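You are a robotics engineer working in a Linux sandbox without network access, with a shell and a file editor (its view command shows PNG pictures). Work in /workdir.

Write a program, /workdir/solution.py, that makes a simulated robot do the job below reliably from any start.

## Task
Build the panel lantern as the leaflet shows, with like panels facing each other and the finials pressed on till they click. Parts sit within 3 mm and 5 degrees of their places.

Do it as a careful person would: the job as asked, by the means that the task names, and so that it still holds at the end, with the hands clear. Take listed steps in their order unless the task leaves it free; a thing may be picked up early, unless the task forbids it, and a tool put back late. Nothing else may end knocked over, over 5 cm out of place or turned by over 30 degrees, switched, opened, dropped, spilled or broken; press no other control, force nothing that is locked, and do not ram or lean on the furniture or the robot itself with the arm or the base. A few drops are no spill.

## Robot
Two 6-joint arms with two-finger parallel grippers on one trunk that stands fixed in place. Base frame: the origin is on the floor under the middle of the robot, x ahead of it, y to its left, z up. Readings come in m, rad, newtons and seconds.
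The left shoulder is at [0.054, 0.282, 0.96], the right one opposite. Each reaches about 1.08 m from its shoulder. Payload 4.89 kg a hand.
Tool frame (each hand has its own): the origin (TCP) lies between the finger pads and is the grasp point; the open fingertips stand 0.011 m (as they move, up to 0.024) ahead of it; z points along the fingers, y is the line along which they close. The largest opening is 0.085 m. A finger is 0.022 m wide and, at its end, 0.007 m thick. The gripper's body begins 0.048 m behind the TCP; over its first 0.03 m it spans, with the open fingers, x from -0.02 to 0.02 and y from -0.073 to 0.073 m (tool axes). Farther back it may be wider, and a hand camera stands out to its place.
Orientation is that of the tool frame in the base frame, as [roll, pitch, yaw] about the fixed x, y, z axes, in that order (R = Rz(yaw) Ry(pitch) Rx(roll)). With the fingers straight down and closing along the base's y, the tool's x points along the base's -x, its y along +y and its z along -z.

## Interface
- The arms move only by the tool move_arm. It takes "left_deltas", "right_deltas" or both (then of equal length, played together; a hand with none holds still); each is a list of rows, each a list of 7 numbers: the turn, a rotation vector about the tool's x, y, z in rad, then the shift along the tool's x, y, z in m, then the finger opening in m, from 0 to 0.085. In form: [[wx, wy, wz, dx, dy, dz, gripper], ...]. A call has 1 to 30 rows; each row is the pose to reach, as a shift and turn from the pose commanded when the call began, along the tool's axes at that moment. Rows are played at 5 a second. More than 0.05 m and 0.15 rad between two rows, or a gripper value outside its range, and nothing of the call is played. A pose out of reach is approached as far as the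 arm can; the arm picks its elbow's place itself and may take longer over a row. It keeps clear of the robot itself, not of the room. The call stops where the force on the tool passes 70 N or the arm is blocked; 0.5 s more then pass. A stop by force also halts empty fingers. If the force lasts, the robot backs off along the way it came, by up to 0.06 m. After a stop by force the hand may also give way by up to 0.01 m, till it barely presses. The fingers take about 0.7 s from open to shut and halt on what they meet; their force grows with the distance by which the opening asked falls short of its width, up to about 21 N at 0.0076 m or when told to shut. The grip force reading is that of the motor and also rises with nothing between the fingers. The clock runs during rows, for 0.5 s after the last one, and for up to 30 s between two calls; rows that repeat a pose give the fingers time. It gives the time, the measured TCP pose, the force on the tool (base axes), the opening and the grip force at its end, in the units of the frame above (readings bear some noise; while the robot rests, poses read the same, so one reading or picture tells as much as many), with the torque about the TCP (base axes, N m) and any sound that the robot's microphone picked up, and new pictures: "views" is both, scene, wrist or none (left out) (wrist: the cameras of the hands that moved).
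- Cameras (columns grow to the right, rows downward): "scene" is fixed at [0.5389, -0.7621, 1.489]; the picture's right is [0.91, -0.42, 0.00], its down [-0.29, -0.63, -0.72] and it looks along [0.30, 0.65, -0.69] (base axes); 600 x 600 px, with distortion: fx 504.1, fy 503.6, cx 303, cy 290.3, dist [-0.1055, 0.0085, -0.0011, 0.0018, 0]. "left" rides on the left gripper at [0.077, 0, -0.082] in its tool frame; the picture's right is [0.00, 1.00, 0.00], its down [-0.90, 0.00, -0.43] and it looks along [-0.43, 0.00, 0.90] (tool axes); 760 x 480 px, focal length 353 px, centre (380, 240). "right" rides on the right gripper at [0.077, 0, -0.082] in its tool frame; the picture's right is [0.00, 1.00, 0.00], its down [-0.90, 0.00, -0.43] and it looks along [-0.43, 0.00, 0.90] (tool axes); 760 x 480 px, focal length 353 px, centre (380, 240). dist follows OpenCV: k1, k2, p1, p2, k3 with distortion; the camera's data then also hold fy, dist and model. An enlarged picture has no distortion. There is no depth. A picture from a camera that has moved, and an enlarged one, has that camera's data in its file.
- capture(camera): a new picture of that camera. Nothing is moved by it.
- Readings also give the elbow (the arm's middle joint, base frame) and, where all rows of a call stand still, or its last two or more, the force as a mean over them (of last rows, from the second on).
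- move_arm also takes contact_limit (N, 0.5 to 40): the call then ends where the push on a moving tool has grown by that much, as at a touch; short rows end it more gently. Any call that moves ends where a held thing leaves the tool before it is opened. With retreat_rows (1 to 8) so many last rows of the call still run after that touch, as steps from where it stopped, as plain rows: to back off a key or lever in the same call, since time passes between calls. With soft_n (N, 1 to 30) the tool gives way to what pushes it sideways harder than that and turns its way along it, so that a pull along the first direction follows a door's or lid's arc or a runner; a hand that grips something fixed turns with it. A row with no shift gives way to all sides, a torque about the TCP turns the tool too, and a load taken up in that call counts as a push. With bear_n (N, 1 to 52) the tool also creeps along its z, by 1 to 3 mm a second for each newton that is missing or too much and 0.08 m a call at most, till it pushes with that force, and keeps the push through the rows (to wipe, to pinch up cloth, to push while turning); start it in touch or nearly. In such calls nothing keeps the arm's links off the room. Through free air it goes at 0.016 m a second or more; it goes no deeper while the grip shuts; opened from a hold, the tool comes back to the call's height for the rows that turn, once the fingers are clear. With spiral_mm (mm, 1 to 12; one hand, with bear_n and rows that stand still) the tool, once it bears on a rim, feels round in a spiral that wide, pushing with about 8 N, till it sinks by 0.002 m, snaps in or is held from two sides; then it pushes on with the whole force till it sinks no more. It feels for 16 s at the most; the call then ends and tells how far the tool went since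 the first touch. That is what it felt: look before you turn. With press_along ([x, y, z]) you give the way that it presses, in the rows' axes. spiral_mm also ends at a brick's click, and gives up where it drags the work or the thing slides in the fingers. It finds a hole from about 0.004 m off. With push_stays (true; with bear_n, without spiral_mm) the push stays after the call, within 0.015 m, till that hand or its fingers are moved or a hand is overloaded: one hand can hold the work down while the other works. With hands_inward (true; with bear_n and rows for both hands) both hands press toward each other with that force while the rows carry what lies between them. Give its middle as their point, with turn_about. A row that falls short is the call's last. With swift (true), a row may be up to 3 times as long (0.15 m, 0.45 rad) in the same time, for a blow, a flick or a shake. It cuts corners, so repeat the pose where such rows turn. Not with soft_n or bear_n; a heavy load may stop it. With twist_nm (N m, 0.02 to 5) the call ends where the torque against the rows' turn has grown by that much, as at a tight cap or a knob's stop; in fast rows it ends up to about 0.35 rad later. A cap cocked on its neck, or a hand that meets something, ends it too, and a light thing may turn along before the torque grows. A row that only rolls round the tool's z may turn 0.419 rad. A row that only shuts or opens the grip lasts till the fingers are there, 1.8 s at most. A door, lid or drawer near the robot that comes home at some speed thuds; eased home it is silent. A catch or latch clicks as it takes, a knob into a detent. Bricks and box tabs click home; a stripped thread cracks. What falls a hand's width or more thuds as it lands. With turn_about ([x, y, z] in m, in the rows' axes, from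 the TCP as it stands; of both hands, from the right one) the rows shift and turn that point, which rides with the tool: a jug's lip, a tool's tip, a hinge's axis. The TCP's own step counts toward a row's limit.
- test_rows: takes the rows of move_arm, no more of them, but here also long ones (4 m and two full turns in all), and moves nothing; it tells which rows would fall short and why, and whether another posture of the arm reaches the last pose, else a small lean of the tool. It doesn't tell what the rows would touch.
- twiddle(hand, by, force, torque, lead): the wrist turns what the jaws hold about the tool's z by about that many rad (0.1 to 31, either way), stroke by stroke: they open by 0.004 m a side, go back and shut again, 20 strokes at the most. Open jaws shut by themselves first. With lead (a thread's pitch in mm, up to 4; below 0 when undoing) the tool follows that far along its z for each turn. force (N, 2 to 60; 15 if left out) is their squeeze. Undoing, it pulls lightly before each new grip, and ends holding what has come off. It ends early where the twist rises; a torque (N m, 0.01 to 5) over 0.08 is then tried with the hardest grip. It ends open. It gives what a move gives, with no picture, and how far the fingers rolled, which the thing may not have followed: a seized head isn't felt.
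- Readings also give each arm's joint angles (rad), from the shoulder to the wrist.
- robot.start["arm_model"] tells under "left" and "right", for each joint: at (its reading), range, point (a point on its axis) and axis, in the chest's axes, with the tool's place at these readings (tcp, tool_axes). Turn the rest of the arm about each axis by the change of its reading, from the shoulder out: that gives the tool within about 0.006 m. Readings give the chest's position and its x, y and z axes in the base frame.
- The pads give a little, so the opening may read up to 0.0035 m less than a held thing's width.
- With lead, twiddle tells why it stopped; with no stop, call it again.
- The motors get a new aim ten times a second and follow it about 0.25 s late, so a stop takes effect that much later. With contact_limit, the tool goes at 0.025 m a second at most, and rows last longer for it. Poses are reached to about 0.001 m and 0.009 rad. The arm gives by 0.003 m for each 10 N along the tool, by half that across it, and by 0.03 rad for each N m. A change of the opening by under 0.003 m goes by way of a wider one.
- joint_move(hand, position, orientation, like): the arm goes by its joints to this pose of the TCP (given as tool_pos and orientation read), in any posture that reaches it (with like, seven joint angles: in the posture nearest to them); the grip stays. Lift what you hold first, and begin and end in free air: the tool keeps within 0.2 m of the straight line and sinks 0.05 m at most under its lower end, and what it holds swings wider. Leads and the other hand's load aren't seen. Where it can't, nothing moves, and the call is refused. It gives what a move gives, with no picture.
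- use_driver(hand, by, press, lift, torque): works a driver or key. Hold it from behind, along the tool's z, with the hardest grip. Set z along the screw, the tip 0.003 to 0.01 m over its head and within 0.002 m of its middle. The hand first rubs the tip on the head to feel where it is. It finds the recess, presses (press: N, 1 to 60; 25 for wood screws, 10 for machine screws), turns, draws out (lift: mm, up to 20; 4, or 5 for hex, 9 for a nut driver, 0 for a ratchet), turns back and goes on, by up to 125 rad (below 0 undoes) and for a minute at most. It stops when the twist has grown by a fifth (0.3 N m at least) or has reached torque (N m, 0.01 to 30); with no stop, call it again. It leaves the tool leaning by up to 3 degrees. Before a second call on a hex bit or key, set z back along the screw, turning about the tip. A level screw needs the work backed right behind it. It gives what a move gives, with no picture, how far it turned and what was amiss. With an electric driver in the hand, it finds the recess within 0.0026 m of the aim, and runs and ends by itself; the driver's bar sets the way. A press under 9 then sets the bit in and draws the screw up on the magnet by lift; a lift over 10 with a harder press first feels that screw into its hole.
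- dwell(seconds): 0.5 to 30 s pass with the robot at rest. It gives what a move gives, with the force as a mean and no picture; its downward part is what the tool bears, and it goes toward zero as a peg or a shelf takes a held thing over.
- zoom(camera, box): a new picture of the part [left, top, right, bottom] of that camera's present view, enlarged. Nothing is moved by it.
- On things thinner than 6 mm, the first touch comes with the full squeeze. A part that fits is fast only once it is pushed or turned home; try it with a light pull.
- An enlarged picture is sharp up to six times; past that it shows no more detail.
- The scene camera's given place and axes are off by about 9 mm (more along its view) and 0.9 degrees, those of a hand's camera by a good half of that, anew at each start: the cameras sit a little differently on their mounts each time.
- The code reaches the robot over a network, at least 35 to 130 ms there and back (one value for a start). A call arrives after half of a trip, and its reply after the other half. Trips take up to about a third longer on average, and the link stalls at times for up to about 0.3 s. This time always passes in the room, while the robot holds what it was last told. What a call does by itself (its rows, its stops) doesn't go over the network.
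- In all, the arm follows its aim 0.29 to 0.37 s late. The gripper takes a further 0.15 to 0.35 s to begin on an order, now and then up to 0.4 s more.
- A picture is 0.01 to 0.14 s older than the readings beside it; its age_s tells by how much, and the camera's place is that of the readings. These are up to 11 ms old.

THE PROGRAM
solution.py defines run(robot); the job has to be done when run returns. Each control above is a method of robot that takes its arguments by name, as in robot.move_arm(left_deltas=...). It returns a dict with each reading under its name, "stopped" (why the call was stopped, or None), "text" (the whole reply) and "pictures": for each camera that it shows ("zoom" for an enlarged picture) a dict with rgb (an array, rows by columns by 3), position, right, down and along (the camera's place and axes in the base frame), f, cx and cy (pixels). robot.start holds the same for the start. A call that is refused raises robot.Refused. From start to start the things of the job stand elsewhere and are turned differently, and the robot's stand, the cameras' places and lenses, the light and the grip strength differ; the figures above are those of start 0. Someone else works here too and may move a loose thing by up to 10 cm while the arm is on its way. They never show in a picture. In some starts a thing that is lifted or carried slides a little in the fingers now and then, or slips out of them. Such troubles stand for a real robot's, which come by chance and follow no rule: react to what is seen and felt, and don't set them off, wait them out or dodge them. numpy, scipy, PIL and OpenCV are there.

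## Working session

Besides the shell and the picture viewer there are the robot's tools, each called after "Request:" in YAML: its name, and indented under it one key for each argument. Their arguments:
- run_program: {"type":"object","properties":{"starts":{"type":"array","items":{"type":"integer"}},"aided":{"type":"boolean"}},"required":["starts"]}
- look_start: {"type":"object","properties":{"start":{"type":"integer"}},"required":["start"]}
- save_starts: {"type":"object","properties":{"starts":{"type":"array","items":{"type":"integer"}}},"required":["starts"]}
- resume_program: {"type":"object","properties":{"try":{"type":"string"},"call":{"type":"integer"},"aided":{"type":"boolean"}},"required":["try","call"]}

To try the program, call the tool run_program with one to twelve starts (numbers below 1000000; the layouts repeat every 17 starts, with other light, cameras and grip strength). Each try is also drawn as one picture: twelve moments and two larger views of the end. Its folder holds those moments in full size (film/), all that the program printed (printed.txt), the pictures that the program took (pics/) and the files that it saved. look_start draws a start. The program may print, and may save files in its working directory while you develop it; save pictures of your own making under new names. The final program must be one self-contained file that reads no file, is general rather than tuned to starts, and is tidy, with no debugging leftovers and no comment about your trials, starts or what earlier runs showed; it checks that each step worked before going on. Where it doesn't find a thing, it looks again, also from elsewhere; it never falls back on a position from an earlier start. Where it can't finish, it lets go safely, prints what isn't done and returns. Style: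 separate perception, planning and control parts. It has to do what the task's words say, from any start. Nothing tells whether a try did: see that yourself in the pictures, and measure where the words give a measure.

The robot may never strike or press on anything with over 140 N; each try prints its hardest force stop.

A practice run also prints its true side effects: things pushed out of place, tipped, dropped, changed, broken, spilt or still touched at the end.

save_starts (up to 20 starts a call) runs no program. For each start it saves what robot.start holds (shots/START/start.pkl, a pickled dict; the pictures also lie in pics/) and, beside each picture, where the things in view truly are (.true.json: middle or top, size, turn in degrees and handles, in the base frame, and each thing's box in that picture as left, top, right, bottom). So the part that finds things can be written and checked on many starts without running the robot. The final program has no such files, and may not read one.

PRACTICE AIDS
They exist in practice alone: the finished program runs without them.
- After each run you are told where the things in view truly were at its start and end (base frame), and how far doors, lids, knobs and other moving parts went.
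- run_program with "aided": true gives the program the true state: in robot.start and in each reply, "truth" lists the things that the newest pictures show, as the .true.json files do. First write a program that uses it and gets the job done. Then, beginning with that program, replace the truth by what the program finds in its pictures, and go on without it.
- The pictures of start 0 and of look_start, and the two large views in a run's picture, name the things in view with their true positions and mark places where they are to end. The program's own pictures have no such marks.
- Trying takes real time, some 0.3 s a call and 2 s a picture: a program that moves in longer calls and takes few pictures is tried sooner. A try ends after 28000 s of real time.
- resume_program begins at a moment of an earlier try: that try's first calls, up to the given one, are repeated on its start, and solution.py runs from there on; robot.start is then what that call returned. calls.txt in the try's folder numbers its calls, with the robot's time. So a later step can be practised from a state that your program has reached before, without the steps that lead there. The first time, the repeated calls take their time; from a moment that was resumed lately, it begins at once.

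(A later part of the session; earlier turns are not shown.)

Request:
run_program:
  starts: [1200,1201,1202,1203,1204,1205,1206,1207,1208,1209,1210,1211]

```text
start 1200: the program ran to its end; ended at 829 s after 388 calls; force stops 0; side effects: none; picture: runs/038_start1200/film.png
truly, at the start (base frame, m): battery candle middle [0.679, -0.248, 0.773], turned -93.0 degrees; opal chimney middle [0.643, -0.184, 0.783], turned 84.0 degrees; grooved post middle [0.719, 0.3, 0.835], turned -90.0 degrees; grooved post middle [0.784, 0.3, 0.835], turned -90.0 degrees; grooved post middle [0.849, 0.3, 0.835], turned -90.0 degrees; grooved post middle [0.914, 0.3, 0.835], turned -90.0 degrees; fabric panel middle [0.85, 0.19, 0.811], turned -90.0 degrees; fabric panel middle [0.718, 0.19, 0.811], turned -90.0 degrees; fabric panel middle [0.915, 0.19, 0.811], turned -90.0 degrees; fabric panel middle [0.785, 0.19, 0.811], turned -90.0 degrees; crown frame middle [0.864, -0.2, 0.769], turned -90.0 degrees; opal diffuser middle [0.864, -0.444, 0.761], turned -124.0 degrees; finial middle [0.624, 0.039, 0.752], turned -138.0 degrees; finial middle [0.744, -0.282, 0.764], turned -43.0 degrees; finial middle [0.703, -0.107, 0.764], turned 33.0 degrees; finial middle [0.956, -0.313, 0.764], turned -151.0 degrees
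truly, at the end (base frame, m): grooved post middle [0.811, -0.058, 0.839], turned 180.0 degrees; grooved post middle [0.927, 0.057, 0.839], turned -90.0 degrees; grooved post middle [0.927, -0.058, 0.839], turned -1.0 degrees; grooved post middle [0.811, 0.058, 0.839], turned -90.0 degrees; fabric panel middle [0.811, 0.0, 0.837], turned -90.0 degrees; fabric panel middle [0.868, -0.058, 0.837], turned 180.0 degrees; fabric panel middle [0.927, 0.0, 0.837], turned -90.0 degrees; fabric panel middle [0.87, 0.058, 0.837], turned 0.0 degrees; crown frame middle [0.869, 0.0, 0.903], turned -90.0 degrees; opal diffuser middle [0.87, 0.0, 0.916], turned -90.0 degrees; finial middle [0.927, 0.057, 0.921], turned -93.0 degrees; finial middle [0.811, -0.057, 0.921], turned -30.0 degrees; finial middle [0.811, 0.058, 0.921], turned 17.0 degrees; finial middle [0.927, -0.058, 0.921], turned -167.0 degrees
The lantern is built.

start 1201: the program ran to its end; ended at 873 s after 405 calls; force stops 0; side effects: none; picture: runs/038_start1201/film.png
truly, at the start (base frame, m): battery candle middle [0.728, 0.165, 0.773], turned 179.0 degrees; opal chimney middle [0.783, -0.402, 0.789], turned 144.0 degrees; grooved post middle [0.769, 0.3, 0.835], turned -90.0 degrees; grooved post middle [0.834, 0.3, 0.835], turned -90.0 degrees; grooved post middle [0.899, 0.3, 0.835], turned -90.0 degrees; grooved post middle [0.964, 0.3, 0.835], turned -90.0 degrees; fabric panel middle [0.9, 0.19, 0.811], turned -90.0 degrees; fabric panel middle [0.768, 0.19, 0.811], turned -90.0 degrees; fabric panel middle [0.965, 0.19, 0.811], turned -90.0 degrees; fabric panel middle [0.835, 0.19, 0.811], turned -90.0 degrees; crown frame middle [0.914, -0.2, 0.769], turned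 -90.0 degrees; opal diffuser middle [0.953, -0.425, 0.763], turned -20.0 degrees; finial middle [0.687, -0.198, 0.752], turned 103.0 degrees; finial middle [0.792, -0.182, 0.764], turned -22.0 degrees; finial middle [0.701, -0.124, 0.752], turned 104.0 degrees; finial middle [0.729, -0.041, 0.764], turned -91.0 degrees
truly, at the end (base frame, m): battery candle middle [0.92, -0.001, 0.799], turned 178.0 degrees; opal chimney middle [0.919, -0.001, 0.815], turned 162.0 degrees; grooved post middle [0.977, -0.059, 0.839], turned -90.0 degrees; grooved post middle [0.768, 0.3, 0.835], turned 0.0 degrees; grooved post middle [0.861, -0.058, 0.839], turned -91.0 degrees; grooved post middle [0.861, 0.057, 0.839], turned -90.0 degrees; fabric panel middle [1.129, -0.008, 0.791], turned -88.0 degrees; fabric panel middle [0.769, 0.19, 0.811], turned -90.0 degrees; fabric panel middle [0.966, 0.19, 0.811], turned -90.0 degrees; fabric panel middle [0.834, 0.19, 0.811], turned -90.0 degrees; crown frame middle [0.914, -0.2, 0.769], turned -90.0 degrees; opal diffuser middle [0.953, -0.425, 0.763], turned -20.0 degrees; finial middle [0.687, -0.198, 0.752], turned 103.0 degrees; finial middle [0.792, -0.182, 0.764], turned -22.0 degrees; finial middle [0.701, -0.124, 0.752], turned 104.0 degrees; finial middle [0.729, -0.041, 0.764], turned -91.0 degrees
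Trying again: the chimney is not where it was.
Trying again: the blue panel does not sit in its place.
Trying again: the blue panel slipped out of the fingers.
Trying again: the post cannot be taken straight to its place.
Trying again: the post cannot be taken straight to its place.
Trying again: the post cannot be taken straight to its place.
Trying again: the post cannot be taken straight to its place.
Trying again: the post cannot be taken straight to its place.
Trying again: the post cannot be taken straight to its place.
Trying again: the post cannot be taken straight to its place.
Giving up: the post could not be fitted.
Not done: post, blue panel, blue panel, red panel, red panel, crown, diffuser, finial, finial, finial, finial.

start 1202: the program ran to its end; ended at 909 s after 418 calls; force stops 0; side effects: none; picture: runs/038_start1202/film.png
truly, at the start (base frame, m): battery candle middle [0.638, 0.03, 0.761], turned 67.0 degrees; opal chimney middle [0.646, -0.436, 0.766], turned -52.0 degrees; grooved post middle [0.719, 0.3, 0.835], turned -90.0 degrees; grooved post middle [0.784, 0.3, 0.835], turned -90.0 degrees; grooved post middle [0.849, 0.3, 0.835], turned -90.0 degrees; grooved post middle [0.914, 0.3, 0.835], turned -90.0 degrees; fabric panel middle [0.85, 0.19, 0.811], turned -90.0 degrees; fabric panel middle [0.718, 0.19, 0.812], turned -90.0 degrees; fabric panel middle [0.915, 0.19, 0.811], turned -90.0 degrees; fabric panel middle [0.785, 0.19, 0.811], turned -90.0 degrees; crown frame middle [0.864, -0.2, 0.769], turned -90.0 degrees; opal diffuser middle [0.878, -0.406, 0.765], turned -146.0 degrees; finial middle [0.733, -0.142, 0.764], turned 25.0 degrees; finial middle [0.813, 0.13, 0.764], turned -7.0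 degrees; finial middle [0.641, -0.07, 0.752], turned 167.0 degrees; finial middle [0.655, -0.292, 0.75], turned -92.0 degrees
truly, at the end (base frame, m): battery candle middle [0.87, 0.0, 0.799], turned 82.0 degrees; grooved post middle [0.811, -0.058, 0.839], turned 180.0 degrees; grooved post middle [0.927, 0.058, 0.839], turned -91.0 degrees; grooved post middle [0.927, -0.058, 0.839], turned 1.0 degrees; grooved post middle [0.811, 0.058, 0.839], turned -90.0 degrees; fabric panel middle [0.811, 0.001, 0.837], turned -90.0 degrees; fabric panel middle [0.869, -0.058, 0.837], turned 180.0 degrees; fabric panel middle [0.927, -0.001, 0.837], turned -90.0 degrees; fabric panel middle [0.87, 0.058, 0.837], turned 0.0 degrees; crown frame middle [0.869, 0.0, 0.903], turned -90.0 degrees; opal diffuser middle [0.87, 0.0, 0.915], turned -90.0 degrees; finial middle [0.927, -0.058, 0.921], turned -5.0 degrees; finial middle [0.927, 0.057, 0.921], turned 137.0 degrees; finial middle [0.811, 0.058, 0.921], turned 167.0 degrees; finial middle [0.811, -0.058, 0.921], turned 158.0 degrees
The lantern is built.

start 1203: the program ran to its end; ended at 1001 s after 461 calls; force stops 0; side effects: none; picture: runs/038_start1203/film.png
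truly, at the start (base frame, m): battery candle middle [0.646, -0.052, 0.761], turned -105.0 degrees; opal chimney middle [0.688, -0.384, 0.789], turned 94.0 degrees; grooved post middle [0.719, 0.25, 0.835], turned -90.0 degrees; grooved post middle [0.784, 0.25, 0.835], turned -90.0 degrees; grooved post middle [0.849, 0.25, 0.835], turned -90.0 degrees; grooved post middle [0.914, 0.25, 0.835], turned -90.0 degrees; fabric panel middle [0.85, 0.14, 0.811], turned -90.0 degrees; fabric panel middle [0.718, 0.14, 0.811], turned -90.0 degrees; fabric panel middle [0.915, 0.14, 0.811], turned -90.0 degrees; fabric panel middle [0.785, 0.14, 0.811], turned -90.0 degrees; crown frame middle [0.864, -0.25, 0.769], turned -90.0 degrees; opal diffuser middle [0.867, -0.492, 0.761], turned -45.0 degrees; finial middle [0.809, 0.062, 0.764], turned 165.0 degrees; finial middle [0.7, -0.452, 0.764], turned 138.0 degrees; finial middle [0.727, -0.498, 0.752], turned -131.0 degrees; finial middle [0.763, -0.132, 0.764], turned -114.0 degrees
truly, at the end (base frame, m): battery candle middle [0.869, -0.051, 0.799], turned -107.0 degrees; grooved post middle [0.927, -0.108, 0.839], turned -90.0 degrees; grooved post middle [0.927, 0.007, 0.839], turned -90.0 degrees; grooved post middle [0.811, -0.108, 0.839], turned -91.0 degrees; grooved post middle [0.811, 0.008, 0.839], turned -91.0 degrees; fabric panel middle [0.927, -0.051, 0.837], turned -91.0 degrees; fabric panel middle [0.869, -0.108, 0.837], turned -180.0 degrees; fabric panel middle [0.811, -0.05, 0.837], turned -90.0 degrees; fabric panel middle [0.87, 0.007, 0.837], turned 0.0 degrees; crown frame middle [0.87, -0.051, 0.903], turned -90.0 degrees; opal diffuser middle [0.871, -0.05, 0.915], turned 0.0 degrees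; finial middle [0.927, 0.007, 0.921], turned 88.0 degrees; finial middle [0.927, -0.108, 0.921], turned 121.0 degrees; finial middle [0.811, -0.108, 0.921], turned -101.0 degrees; finial middle [0.811, 0.008, 0.921], turned -123.0 degrees
Trying again: the finial is not where it was.
The lantern is built.

start 1204: the program ran to its end; ended at 841 s after 402 calls; force stops 0; side effects: none; picture: runs/038_start1204/film.png
truly, at the start (base frame, m): battery candle middle [0.742, -0.186, 0.773], turned 158.0 degrees; opal chimney middle [0.675, -0.299, 0.789], turned 82.0 degrees; grooved post middle [0.719, 0.35, 0.835], turned -90.0 degrees; grooved post middle [0.784, 0.35, 0.835], turned -90.0 degrees; grooved post middle [0.849, 0.35, 0.835], turned -90.0 degrees; grooved post middle [0.914, 0.35, 0.835], turned -90.0 degrees; fabric panel middle [0.85, 0.24, 0.811], turned -90.0 degrees; fabric panel middle [0.718, 0.24, 0.811], turned -90.0 degrees; fabric panel middle [0.915, 0.24, 0.811], turned -90.0 degrees; fabric panel middle [0.785, 0.24, 0.811], turned -90.0 degrees; crown frame middle [0.864, -0.15, 0.769], turned -90.0 degrees; opal diffuser middle [0.831, -0.312, 0.765], turned -25.0 degrees; finial middle [0.717, -0.355, 0.764], turned 151.0 degrees; finial middle [0.756, -0.05, 0.764], turned -147.0 degrees; finial middle [0.663, -0.041, 0.752], turned -81.0 degrees; finial middle [0.988, -0.174, 0.752], turned -107.0 degrees
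truly, at the end (base frame, m): battery candle middle [0.869, 0.049, 0.799], turned -172.0 degrees; opal chimney middle [0.869, 0.049, 0.815], turned 112.0 degrees; grooved post middle [0.927, -0.009, 0.839], turned -90.0 degrees; grooved post middle [0.811, -0.008, 0.839], turned -90.0 degrees; grooved post middle [0.927, 0.108, 0.839], turned -88.0 degrees; grooved post middle [0.811, 0.108, 0.839], turned -90.0 degrees; fabric panel middle [0.811, 0.051, 0.837], turned -90.0 degrees; fabric panel middle [0.869, 0.107, 0.837], turned 0.0 degrees; fabric panel middle [0.927, 0.05, 0.837], turned -90.0 degrees; fabric panel middle [0.869, -0.008, 0.837], turned 0.0 degrees; crown frame middle [0.869, 0.05, 0.903], turned -90.0 degrees; opal diffuser middle [0.869, 0.049, 0.916], turned 0.0 degrees; finial middle [0.927, -0.009, 0.921], turned 135.0 degrees; finial middle [0.927, 0.107, 0.921], turned -101.0 degrees; finial middle [0.811, -0.008, 0.921], turned -36.0 degrees; finial middle [0.811, 0.108, 0.921], turned -107.0 degrees
The lantern is built.

start 1205: the program ran to its end; ended at 1042 s after 477 calls; force stops 0; side effects: none; picture: runs/038_start1205/film.png
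truly, at the start (base frame, m): battery candle middle [0.723, 0.143, 0.773], turned 55.0 degrees; opal chimney middle [0.71, -0.435, 0.766], turned -9.0 degrees; grooved post middle [0.719, 0.35, 0.835], turned -90.0 degrees; grooved post middle [0.784, 0.35, 0.835], turned -90.0 degrees; grooved post middle [0.849, 0.35, 0.835], turned -90.0 degrees; grooved post middle [0.914, 0.35, 0.835], turned -90.0 degrees; fabric panel middle [0.85, 0.24, 0.811], turned -90.0 degrees; fabric panel middle [0.718, 0.24, 0.811], turned -90.0 degrees; fabric panel middle [0.915, 0.24, 0.811], turned -90.0 degrees; fabric panel middle [0.785, 0.24, 0.811], turned -90.0 degrees; crown frame middle [0.864, -0.15, 0.769], turned -90.0 degrees; opal diffuser middle [0.832, -0.373, 0.763], turned -10.0 degrees; finial middle [0.849, 0.164, 0.764], turned -4.0 degrees; finial middle [0.922, -0.301, 0.764], turned -15.0 degrees; finial middle [0.752, -0.287, 0.764], turned 9.0 degrees; finial middle [0.693, -0.026, 0.764], turned -75.0 degrees
truly, at the end (base frame, m): battery candle middle [0.869, 0.05, 0.799], turned 39.0 degrees; grooved post middle [0.927, -0.009, 0.839], turned -90.0 degrees; grooved post middle [0.811, -0.008, 0.839], turned -90.0 degrees; grooved post middle [0.927, 0.107, 0.839], turned -90.0 degrees; grooved post middle [0.811, 0.108, 0.839], turned -90.0 degrees; fabric panel middle [0.812, 0.05, 0.837], turned -90.0 degrees; fabric panel middle [0.87, 0.108, 0.837], turned 0.0 degrees; fabric panel middle [0.927, 0.049, 0.837], turned -91.0 degrees; fabric panel middle [0.869, -0.008, 0.837], turned 0.0 degrees; crown frame middle [0.869, 0.049, 0.903], turned -90.0 degrees; opal diffuser middle [0.868, 0.049, 0.915], turned 0.0 degrees; finial middle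 [0.927, 0.107, 0.921], turned 46.0 degrees; finial middle [0.927, -0.009, 0.921], turned -31.0 degrees; finial middle [0.811, -0.008, 0.921], turned 39.0 degrees; finial middle [0.811, 0.108, 0.921], turned -61.0 degrees
Trying again: the diffuser slipped out of the fingers.
The lantern is built.

start 1206: the program ran to its end; ended at 856 s after 387 calls; force stops 0; side effects: none; picture: runs/038_start1206/film.png
truly, at the start (base frame, m): battery candle middle [0.653, -0.121, 0.767], turned -167.0 degrees; opal chimney middle [0.819, -0.342, 0.782], turned -180.0 degrees; grooved post middle [0.719, 0.4, 0.835], turned -90.0 degrees; grooved post middle [0.784, 0.4, 0.835], turned -90.0 degrees; grooved post middle [0.849, 0.4, 0.835], turned -90.0 degrees; grooved post middle [0.914, 0.4, 0.835], turned -90.0 degrees; fabric panel middle [0.85, 0.29, 0.811], turned -90.0 degrees; fabric panel middle [0.718, 0.29, 0.811], turned -90.0 degrees; fabric panel middle [0.915, 0.29, 0.811], turned -90.0 degrees; fabric panel middle [0.785, 0.29, 0.811], turned -90.0 degrees; crown frame middle [0.864, -0.1, 0.769], turned -90.0 degrees; opal diffuser middle [0.703, -0.295, 0.765], turned -95.0 degrees; finial middle [0.641, -0.057, 0.752], turned -17.0 degrees; finial middle [0.742, 0.116, 0.764], turned -127.0 degrees; finial middle [0.68, 0.142, 0.764], turned -85.0 degrees; finial middle [0.658, -0.203, 0.752], turned 102.0 degrees
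truly, at the end (base frame, m): grooved post middle [0.811, 0.042, 0.839], turned -90.0 degrees; grooved post middle [0.927, 0.041, 0.839], turned -90.0 degrees; grooved post middle [0.811, 0.157, 0.839], turned -90.0 degrees; grooved post middle [0.927, 0.157, 0.839], turned -90.0 degrees; fabric panel middle [0.927, 0.099, 0.837], turned -90.0 degrees; fabric panel middle [0.869, 0.157, 0.837], turned 0.0 degrees; fabric panel middle [0.811, 0.099, 0.837], turned -90.0 degrees; fabric panel middle [0.869, 0.041, 0.837], turned 0.0 degrees; crown frame middle [0.869, 0.1, 0.903], turned -90.0 degrees; opal diffuser middle [0.869, 0.099, 0.915], turned -90.0 degrees; finial middle [0.927, 0.041, 0.921], turned -2.0 degrees; finial middle [0.927, 0.157, 0.921], turned -96.0 degrees; finial middle [0.811, 0.157, 0.921], turned -85.0 degrees; finial middle [0.811, 0.042, 0.921], turned 147.0 degrees
The lantern is built.

start 1207: the program ran to its end; ended at 882 s after 400 calls; force stops 0; side effects: none; picture: runs/038_start1207/film.png
truly, at the start (base frame, m): battery candle middle [0.705, 0.177, 0.767], turned 114.0 degrees; opal chimney middle [0.707, -0.474, 0.765], turned 162.0 degrees; grooved post middle [0.769, 0.3, 0.835], turned -90.0 degrees; grooved post middle [0.834, 0.3, 0.835], turned -90.0 degrees; grooved post middle [0.899, 0.3, 0.835], turned -90.0 degrees; grooved post middle [0.964, 0.3, 0.835], turned -90.0 degrees; fabric panel middle [0.9, 0.19, 0.811], turned -90.0 degrees; fabric panel middle [0.768, 0.19, 0.812], turned -90.0 degrees; fabric panel middle [0.965, 0.19, 0.811], turned -90.0 degrees; fabric panel middle [0.835, 0.19, 0.811], turned -90.0 degrees; crown frame middle [0.914, -0.2, 0.769], turned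 -90.0 degrees; opal diffuser middle [0.895, -0.451, 0.76], turned 117.0 degrees; finial middle [0.728, -0.346, 0.764], turned -95.0 degrees; finial middle [0.766, -0.036, 0.764], turned 123.0 degrees; finial middle [0.841, -0.338, 0.764], turned 104.0 degrees; finial middle [0.91, -0.319, 0.764], turned -122.0 degrees
truly, at the end (base frame, m): battery candle middle [0.919, 0.0, 0.799], turned 121.0 degrees; grooved post middle [0.977, -0.059, 0.839], turned -91.0 degrees; grooved post middle [0.977, 0.057, 0.839], turned -90.0 degrees; grooved post middle [0.861, -0.058, 0.839], turned -90.0 degrees; grooved post middle [0.861, 0.057, 0.839], turned -91.0 degrees; fabric panel middle [0.977, -0.001, 0.837], turned -90.0 degrees; fabric panel middle [0.919, -0.058, 0.837], turned 180.0 degrees; fabric panel middle [0.861, 0.0, 0.837], turned -90.0 degrees; fabric panel middle [0.919, 0.058, 0.837], turned 0.0 degrees; crown frame middle [0.918, -0.001, 0.903], turned -90.0 degrees; opal diffuser middle [0.918, -0.001, 0.915], turned -180.0 degrees; finial middle [0.861, 0.057, 0.921], turned -95.0 degrees; finial middle [0.977, 0.057, 0.921], turned 139.0 degrees; finial middle [0.977, -0.059, 0.921], turned -16.0 degrees; finial middle [0.861, -0.058, 0.921], turned -106.0 degrees
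The lantern is built.

start 1208: the program ran to its end; ended at 974 s after 444 calls; force stops 0; side effects: none; picture: runs/038_start1208/film.png
truly, at the start (base frame, m): battery candle middle [0.655, -0.078, 0.767], turned -30.0 degrees; opal chimney middle [0.682, -0.307, 0.789], turned 22.0 degrees; grooved post middle [0.719, 0.3, 0.835], turned -90.0 degrees; grooved post middle [0.784, 0.3, 0.835], turned -90.0 degrees; grooved post middle [0.849, 0.3, 0.835], turned -90.0 degrees; grooved post middle [0.914, 0.3, 0.835], turned -90.0 degrees; fabric panel middle [0.85, 0.19, 0.811], turned -90.0 degrees; fabric panel middle [0.718, 0.19, 0.811], turned -90.0 degrees; fabric panel middle [0.915, 0.19, 0.811], turned -90.0 degrees; fabric panel middle [0.785, 0.19, 0.811], turned -90.0 degrees; crown frame middle [0.864, -0.2, 0.769], turned -90.0 degrees; opal diffuser middle [0.745, -0.403, 0.765], turned 4.0 degrees; finial middle [0.761, 0.05, 0.764], turned -164.0 degrees; finial middle [0.738, -0.255, 0.764], turned 95.0 degrees; finial middle [0.726, 0.067, 0.764], turned -92.0 degrees; finial middle [1.019, -0.271, 0.75], turned -17.0 degrees
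truly, at the end (base frame, m): battery candle middle [0.869, 0.0, 0.799], turned 2.0 degrees; grooved post middle [0.811, -0.058, 0.839], turned 180.0 degrees; grooved post middle [0.927, 0.057, 0.839], turned -90.0 degrees; grooved post middle [0.927, -0.058, 0.839], turned -1.0 degrees; grooved post middle [0.811, 0.058, 0.839], turned -90.0 degrees; fabric panel middle [0.811, 0.001, 0.837], turned -90.0 degrees; fabric panel middle [0.869, -0.058, 0.837], turned 180.0 degrees; fabric panel middle [0.869, 0.057, 0.837], turned 0.0 degrees; crown frame middle [0.869, 0.0, 0.903], turned -90.0 degrees; opal diffuser middle [0.87, 0.0, 0.916], turned 0.0 degrees; finial middle [0.927, -0.058, 0.921], turned -166.0 degrees; finial middle [0.811, -0.058, 0.921], turned 109.0 degrees; finial middle [0.927, 0.057, 0.921], turned -47.0 degrees; finial middle [0.811, 0.058, 0.921], turned 68.0 degrees
Trying again: the finial is not where it was.
The lantern is built.

start 1209: the program ran to its end; ended at 872 s after 392 calls; force stops 0; side effects: none; picture: runs/038_start1209/film.png
truly, at the start (base frame, m): battery candle middle [0.733, 0.083, 0.773], turned -112.0 degrees; opal chimney middle [0.637, -0.428, 0.765], turned 134.0 degrees; grooved post middle [0.719, 0.3, 0.835], turned -90.0 degrees; grooved post middle [0.784, 0.3, 0.835], turned -90.0 degrees; grooved post middle [0.849, 0.3, 0.835], turned -90.0 degrees; grooved post middle [0.914, 0.3, 0.835], turned -90.0 degrees; fabric panel middle [0.85, 0.19, 0.811], turned -90.0 degrees; fabric panel middle [0.718, 0.19, 0.812], turned -90.0 degrees; fabric panel middle [0.915, 0.19, 0.811], turned -90.0 degrees; fabric panel middle [0.785, 0.19, 0.811], turned -90.0 degrees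; crown frame middle [0.864, -0.2, 0.769], turned -90.0 degrees; opal diffuser middle [0.922, -0.368, 0.765], turned 150.0 degrees; finial middle [0.646, 0.233, 0.752], turned 104.0 degrees; finial middle [0.641, 0.01, 0.752], turned 45.0 degrees; finial middle [0.628, -0.377, 0.752], turned -39.0 degrees; finial middle [0.77, -0.362, 0.764], turned -45.0 degrees
truly, at the end (base frame, m): battery candle middle [0.868, 0.0, 0.799], turned -112.0 degrees; grooved post middle [0.811, -0.058, 0.839], turned -180.0 degrees; grooved post middle [0.927, 0.058, 0.839], turned -90.0 degrees; grooved post middle [0.927, -0.058, 0.839], turned 0.0 degrees; grooved post middle [0.811, 0.058, 0.839], turned -91.0 degrees; fabric panel middle [0.811, 0.0, 0.837], turned -90.0 degrees; fabric panel middle [0.87, -0.058, 0.837], turned 180.0 degrees; fabric panel middle [0.926, 0.0, 0.837], turned -90.0 degrees; fabric panel middle [0.869, 0.057, 0.837], turned 0.0 degrees; crown frame middle [0.869, -0.001, 0.903], turned -90.0 degrees; opal diffuser middle [0.87, 0.0, 0.916], turned 180.0 degrees; finial middle [0.811, 0.058, 0.921], turned 74.0 degrees; finial middle [0.927, 0.058, 0.921], turned 90.0 degrees; finial middle [0.811, -0.058, 0.921], turned -9.0 degrees; finial middle [0.927, -0.058, 0.921], turned -60.0 degrees
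The lantern is built.

start 1210: the program ran to its end; ended at 893 s after 408 calls; force stops 0; side effects: none; picture: runs/038_start1210/film.png
truly, at the start (base frame, m): battery candle middle [0.648, 0.114, 0.761], turned 158.0 degrees; opal chimney middle [0.646, -0.18, 0.777], turned -52.0 degrees; grooved post middle [0.719, 0.35, 0.835], turned -90.0 degrees; grooved post middle [0.784, 0.35, 0.835], turned -90.0 degrees; grooved post middle [0.849, 0.35, 0.835], turned -90.0 degrees; grooved post middle [0.914, 0.35, 0.835], turned -90.0 degrees; fabric panel middle [0.85, 0.24, 0.811], turned -90.0 degrees; fabric panel middle [0.718, 0.24, 0.812], turned -90.0 degrees; fabric panel middle [0.915, 0.24, 0.811], turned -90.0 degrees; fabric panel middle [0.785, 0.24, 0.811], turned -90.0 degrees; crown frame middle [0.864, -0.15, 0.769], turned -90.0 degrees; opal diffuser middle [0.891, -0.32, 0.765], turned -38.0 degrees; finial middle [0.685, 0.046, 0.764], turned 169.0 degrees; finial middle [0.684, -0.006, 0.764], turned 146.0 degrees; finial middle [0.688, -0.288, 0.764], turned 56.0 degrees; finial middle [0.733, -0.262, 0.764], turned -112.0 degrees
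truly, at the end (base frame, m): battery candle middle [0.869, 0.049, 0.799], turned 158.0 degrees; grooved post middle [0.927, -0.009, 0.839], turned -90.0 degrees; grooved post middle [0.811, -0.008, 0.839], turned -90.0 degrees; grooved post middle [0.927, 0.107, 0.839], turned -90.0 degrees; grooved post middle [0.811, 0.108, 0.839], turned -89.0 degrees; fabric panel middle [0.812, 0.05, 0.837], turned -90.0 degrees; fabric panel middle [0.87, 0.107, 0.837], turned 0.0 degrees; fabric panel middle [0.927, 0.049, 0.837], turned -90.0 degrees; fabric panel middle [0.869, -0.008, 0.837], turned 0.0 degrees; crown frame middle [0.87, 0.05, 0.903], turned -90.0 degrees; opal diffuser middle [0.87, 0.049, 0.915], turned 0.0 degrees; finial middle [0.927, 0.107, 0.921], turned -145.0 degrees; finial middle [0.811, 0.108, 0.921], turned 160.0 degrees; finial middle [0.811, -0.008, 0.921], turned 88.0 degrees; finial middle [0.927, -0.009, 0.921], turned -79.0 degrees
Trying again: the finial has come loose again.
The lantern is built.

start 1211: the program ran to its end; ended at 2962 s after 1420 calls; force stops 0; side effects: none; picture: runs/038_start1211/film.png
truly, at the start (base frame, m): battery candle middle [0.637, -0.429, 0.761], turned 65.0 degrees; opal chimney middle [0.749, -0.536, 0.777], turned 26.0 degrees; grooved post middle [0.719, 0.2, 0.835], turned -90.0 degrees; grooved post middle [0.784, 0.2, 0.835], turned -90.0 degrees; grooved post middle [0.849, 0.2, 0.835], turned -90.0 degrees; grooved post middle [0.914, 0.2, 0.835], turned -90.0 degrees; fabric panel middle [0.85, 0.09, 0.811], turned -90.0 degrees; fabric panel middle [0.718, 0.09, 0.812], turned -90.0 degrees; fabric panel middle [0.915, 0.09, 0.811], turned -90.0 degrees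; fabric panel middle [0.785, 0.09, 0.811], turned -90.0 degrees; crown frame middle [0.864, -0.3, 0.769], turned -90.0 degrees; opal diffuser middle [0.896, -0.452, 0.765], turned 91.0 degrees; finial middle [0.709, -0.148, 0.764], turned 1.0 degrees; finial middle [0.732, -0.417, 0.764], turned -59.0 degrees; finial middle [0.718, -0.023, 0.764], turned -2.0 degrees; finial middle [0.68, -0.207, 0.764], turned 42.0 degrees
truly, at the end (base frame, m): grooved post middle [0.927, -0.159, 0.839], turned -90.0 degrees; grooved post middle [0.925, -0.042, 0.859], turned -88.0 degrees; grooved post middle [0.811, -0.159, 0.839], turned -179.0 degrees; grooved post middle [0.809, -0.041, 0.859], turned -178.0 degrees; fabric panel middle [0.926, -0.101, 0.837], turned -89.0 degrees; fabric panel middle [0.869, -0.158, 0.837], turned 180.0 degrees; fabric panel middle [0.81, -0.101, 0.837], turned -89.0 degrees; fabric panel middle [0.867, -0.042, 0.837], turned -1.0 degrees; crown frame middle [0.866, -0.098, 0.924], turned -91.0 degrees; opal diffuser middle [0.866, -0.097, 0.936], turned 90.0 degrees; finial middle [0.809, -0.04, 0.941], turned -3.0 degrees; finial middle [0.733, -0.419, 0.764], turned -24.0 degrees; finial middle [0.925, -0.041, 0.941], turned -15.0 degrees; finial middle [0.645, -0.32, 0.75], turned -53.0 degrees
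Trying again: the finial has come loose again.
Trying again: the finial does not go in.
Trying again: the finial does not go in.
Trying again: the finial does not go in.
Trying again: the finial does not go in.
Trying again: the finial does not go in.
Trying again: the finial does not go in.
Trying again: the finial does not go in.
Trying again: the finial does not go in.
Trying again: the finial does not go in.
Trying again: the finial does not go in.
Trying again: the finial does not go in.
Giving up: the finial could not be fitted.
Not done: finial, finial.
```

View /workdir/runs/038_start1201/film.png

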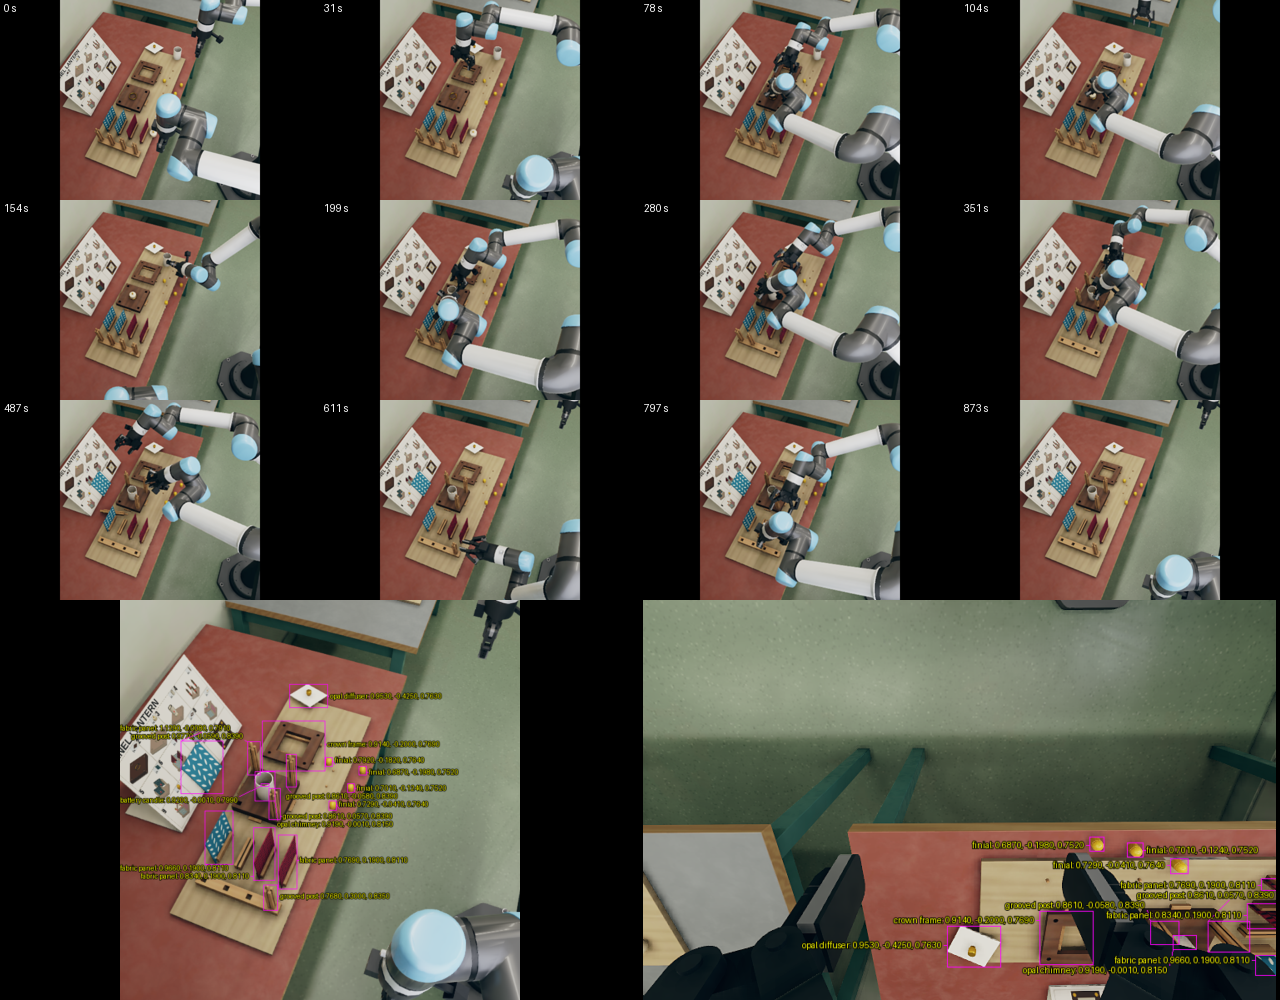

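View /workdir/runs/038_start1211/film.png

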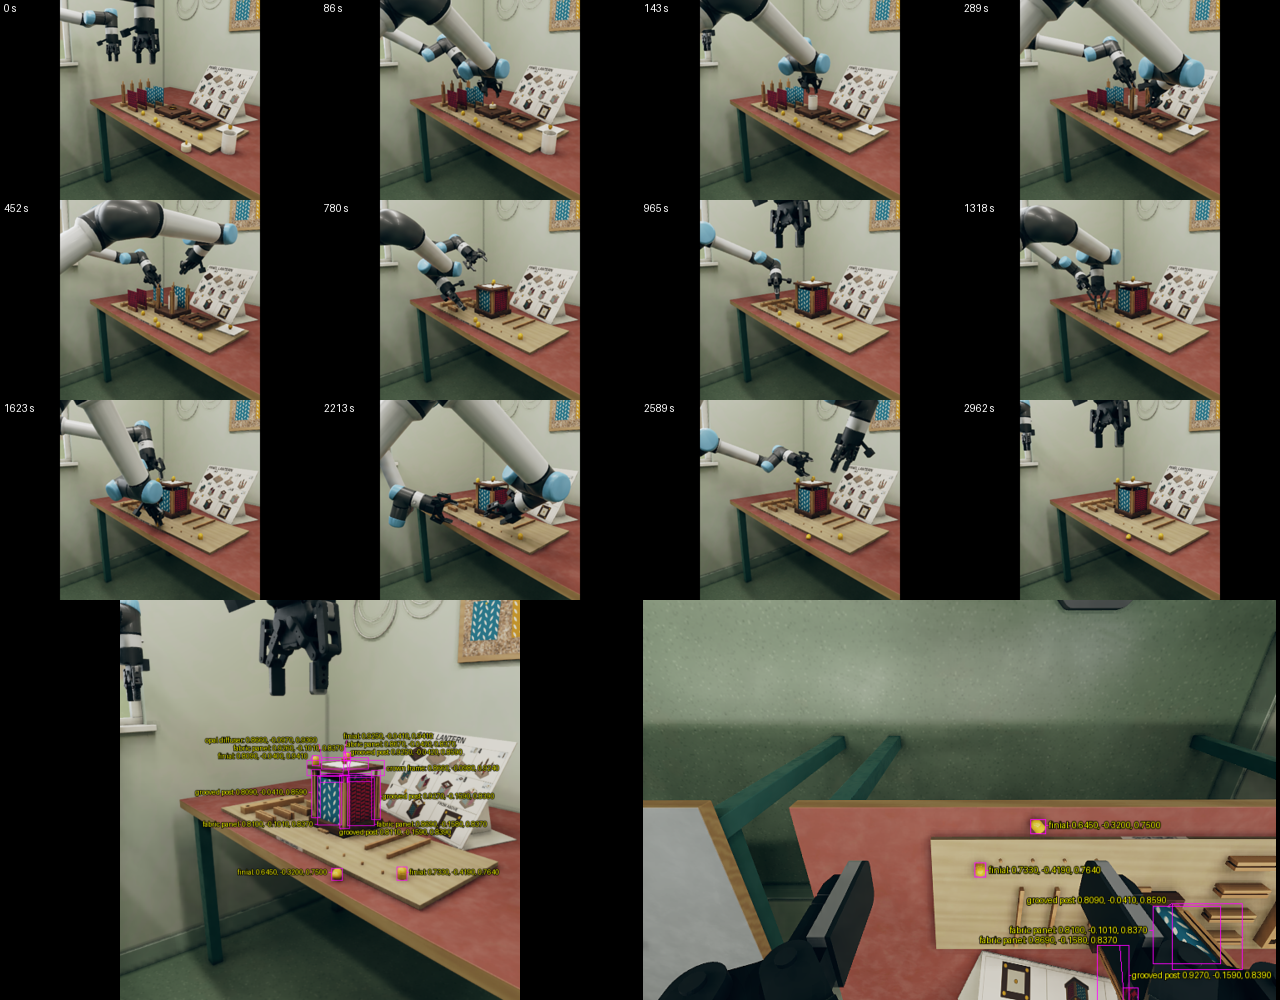

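```bash
cd /workdir/work; ls; ls -la src; wc -l src/*; cat build.py; cat mont.py
```

```text
ba1.py
base.py
big.py
build.py
cal.pkl
col1.py
d102.png
d103.png
d104.png
d106.png
d108.png
d109.png
d110.png
d111.png
d112.png
d114.png
d117.png
d118.png
data.py
dev.py
e10.py
e11.py
e12.py
e13.py
e14.py
e15.py
e16.py
e17.py
e8.py
e9.py
ed.py
ends.py
ev.sh
kin.py
layouts.py
lg.sh
log.txt
m.png
m0.png
m1.png
m2.png
mont.py
o1.txt
o2.txt
p1.txt
p2.txt
reach1.py
rec.py
sg.sh
sol.py
solution_032.py
solution_036.py
src
src_019
src_021
src_027
src_030
src_032
src_034
src_036
src_v0
st.py
t_8.py
t_behind.py
t_bias.py
t_bl.py
t_brown.py
t_brown2.py
t_c5.py
t_c6.py
t_c7.py
t_cal.py
t_col.py
t_det.py
t_dim.py
t_dr.py
t_dr2.py
t_edge.py
t_err.py
t_ev.py
t_far.py
t_far2.py
t_far3.py
t_far4.py
t_fin.py
t_gam.py
t_hunt.py
t_kf.py
t_kf2.py
t_l1.py
t_ln.py
t_ov.py
t_pk.py
t_plan.py
t_r0.py
t_rail.py
t_sc.py
t_sl.py
t_sl2.py
t_slide.py
t_sp.py
t_sup.py
t_tent.py
t_w.py
t_w2.py
t_w3.py
t_way.py
t_x.py
unused.py
viz.py
x_drop.py
x_flat.py
x_inj.py
x_rack.py
total 140
drwxr-xr-x  2 agent agent  4096 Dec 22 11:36 .
drwxr-xr-x 11 agent agent  4096 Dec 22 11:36 ..
-rw-r--r--  1 agent agent  6061 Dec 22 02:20 a_geometry.py
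-rw-r--r--  1 agent agent 11164 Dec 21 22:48 b_parts.py
-rw-r--r--  1 agent agent  5592 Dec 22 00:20 c1_robot.py
-rw-r--r--  1 agent agent  2754 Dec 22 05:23 c2_scene.py
-rw-r--r--  1 agent agent 12289 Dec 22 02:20 d1_views.py
-rw-r--r--  1 agent agent 10156 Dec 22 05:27 d2_survey.py
-rw-r--r--  1 agent agent  5178 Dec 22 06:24 d3_fallen.py
-rw-r--r--  1 agent agent 20388 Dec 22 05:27 e1_grasps.py
-rw-r--r--  1 agent agent  6292 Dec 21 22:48 e2_paths.py
-rw-r--r--  1 agent agent  7921 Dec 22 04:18 f1_arm.py
-rw-r--r--  1 agent agent 11256 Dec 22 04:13 f2_hands.py
-rw-r--r--  1 agent agent 15896 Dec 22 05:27 g_job.py
   157 src/a_geometry.py
   214 src/b_parts.py
   104 src/c1_robot.py
    65 src/c2_scene.py
   226 src/d1_views.py
   190 src/d2_survey.py
    80 src/d3_fallen.py
   372 src/e1_grasps.py
   125 src/e2_paths.py
   160 src/f1_arm.py
   204 src/f2_hands.py
   306 src/g_job.py
  2203 total
import glob,sys
src=''.join(open(f).read() for f in sorted(glob.glob('/workdir/work/src/[a-y]*.py'))).rstrip()+'\n'
open('/workdir/work/sol.py','w').write(src)
if len(sys.argv)>1:
    for extra in sys.argv[2:]: src+='\n\n'+open(extra).read()
    open('/workdir/solution.py','w').write(src)
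import sys,pickle,cv2,numpy as np
def mont(ims,out,cols=2,scale=1):
    H=max(i.shape[0] for i in ims); W=max(i.shape[1] for i in ims)
    ims=[cv2.copyMakeBorder(i,0,H-i.shape[0],0,W-i.shape[1],0) for i in ims]
    while len(ims)%cols: ims.append(np.zeros_like(ims[0]))
    m=np.vstack([np.hstack(ims[i:i+cols]) for i in range(0,len(ims),cols)])
    if scale!=1: m=cv2.resize(m,None,fx=scale,fy=scale,interpolation=cv2.INTER_AREA)
    cv2.imwrite(out,m)
if __name__=='__main__':
    log=pickle.load(open(sys.argv[1]+'/log.pkl','rb'))
    if len(sys.argv)==2:
        for i,l in enumerate(log): print(i,l[0],end='; ')
    else:
        ims=[]
        for i in map(int,sys.argv[2:]):
            im=log[i][2]['rgb'][:,:,::-1].copy(); cv2.putText(im,f'{i} {log[i][0]}',(5,20),0,0.6,(0,0,255),2); ims.append(im)
        mont(ims,'work/m.png')
```

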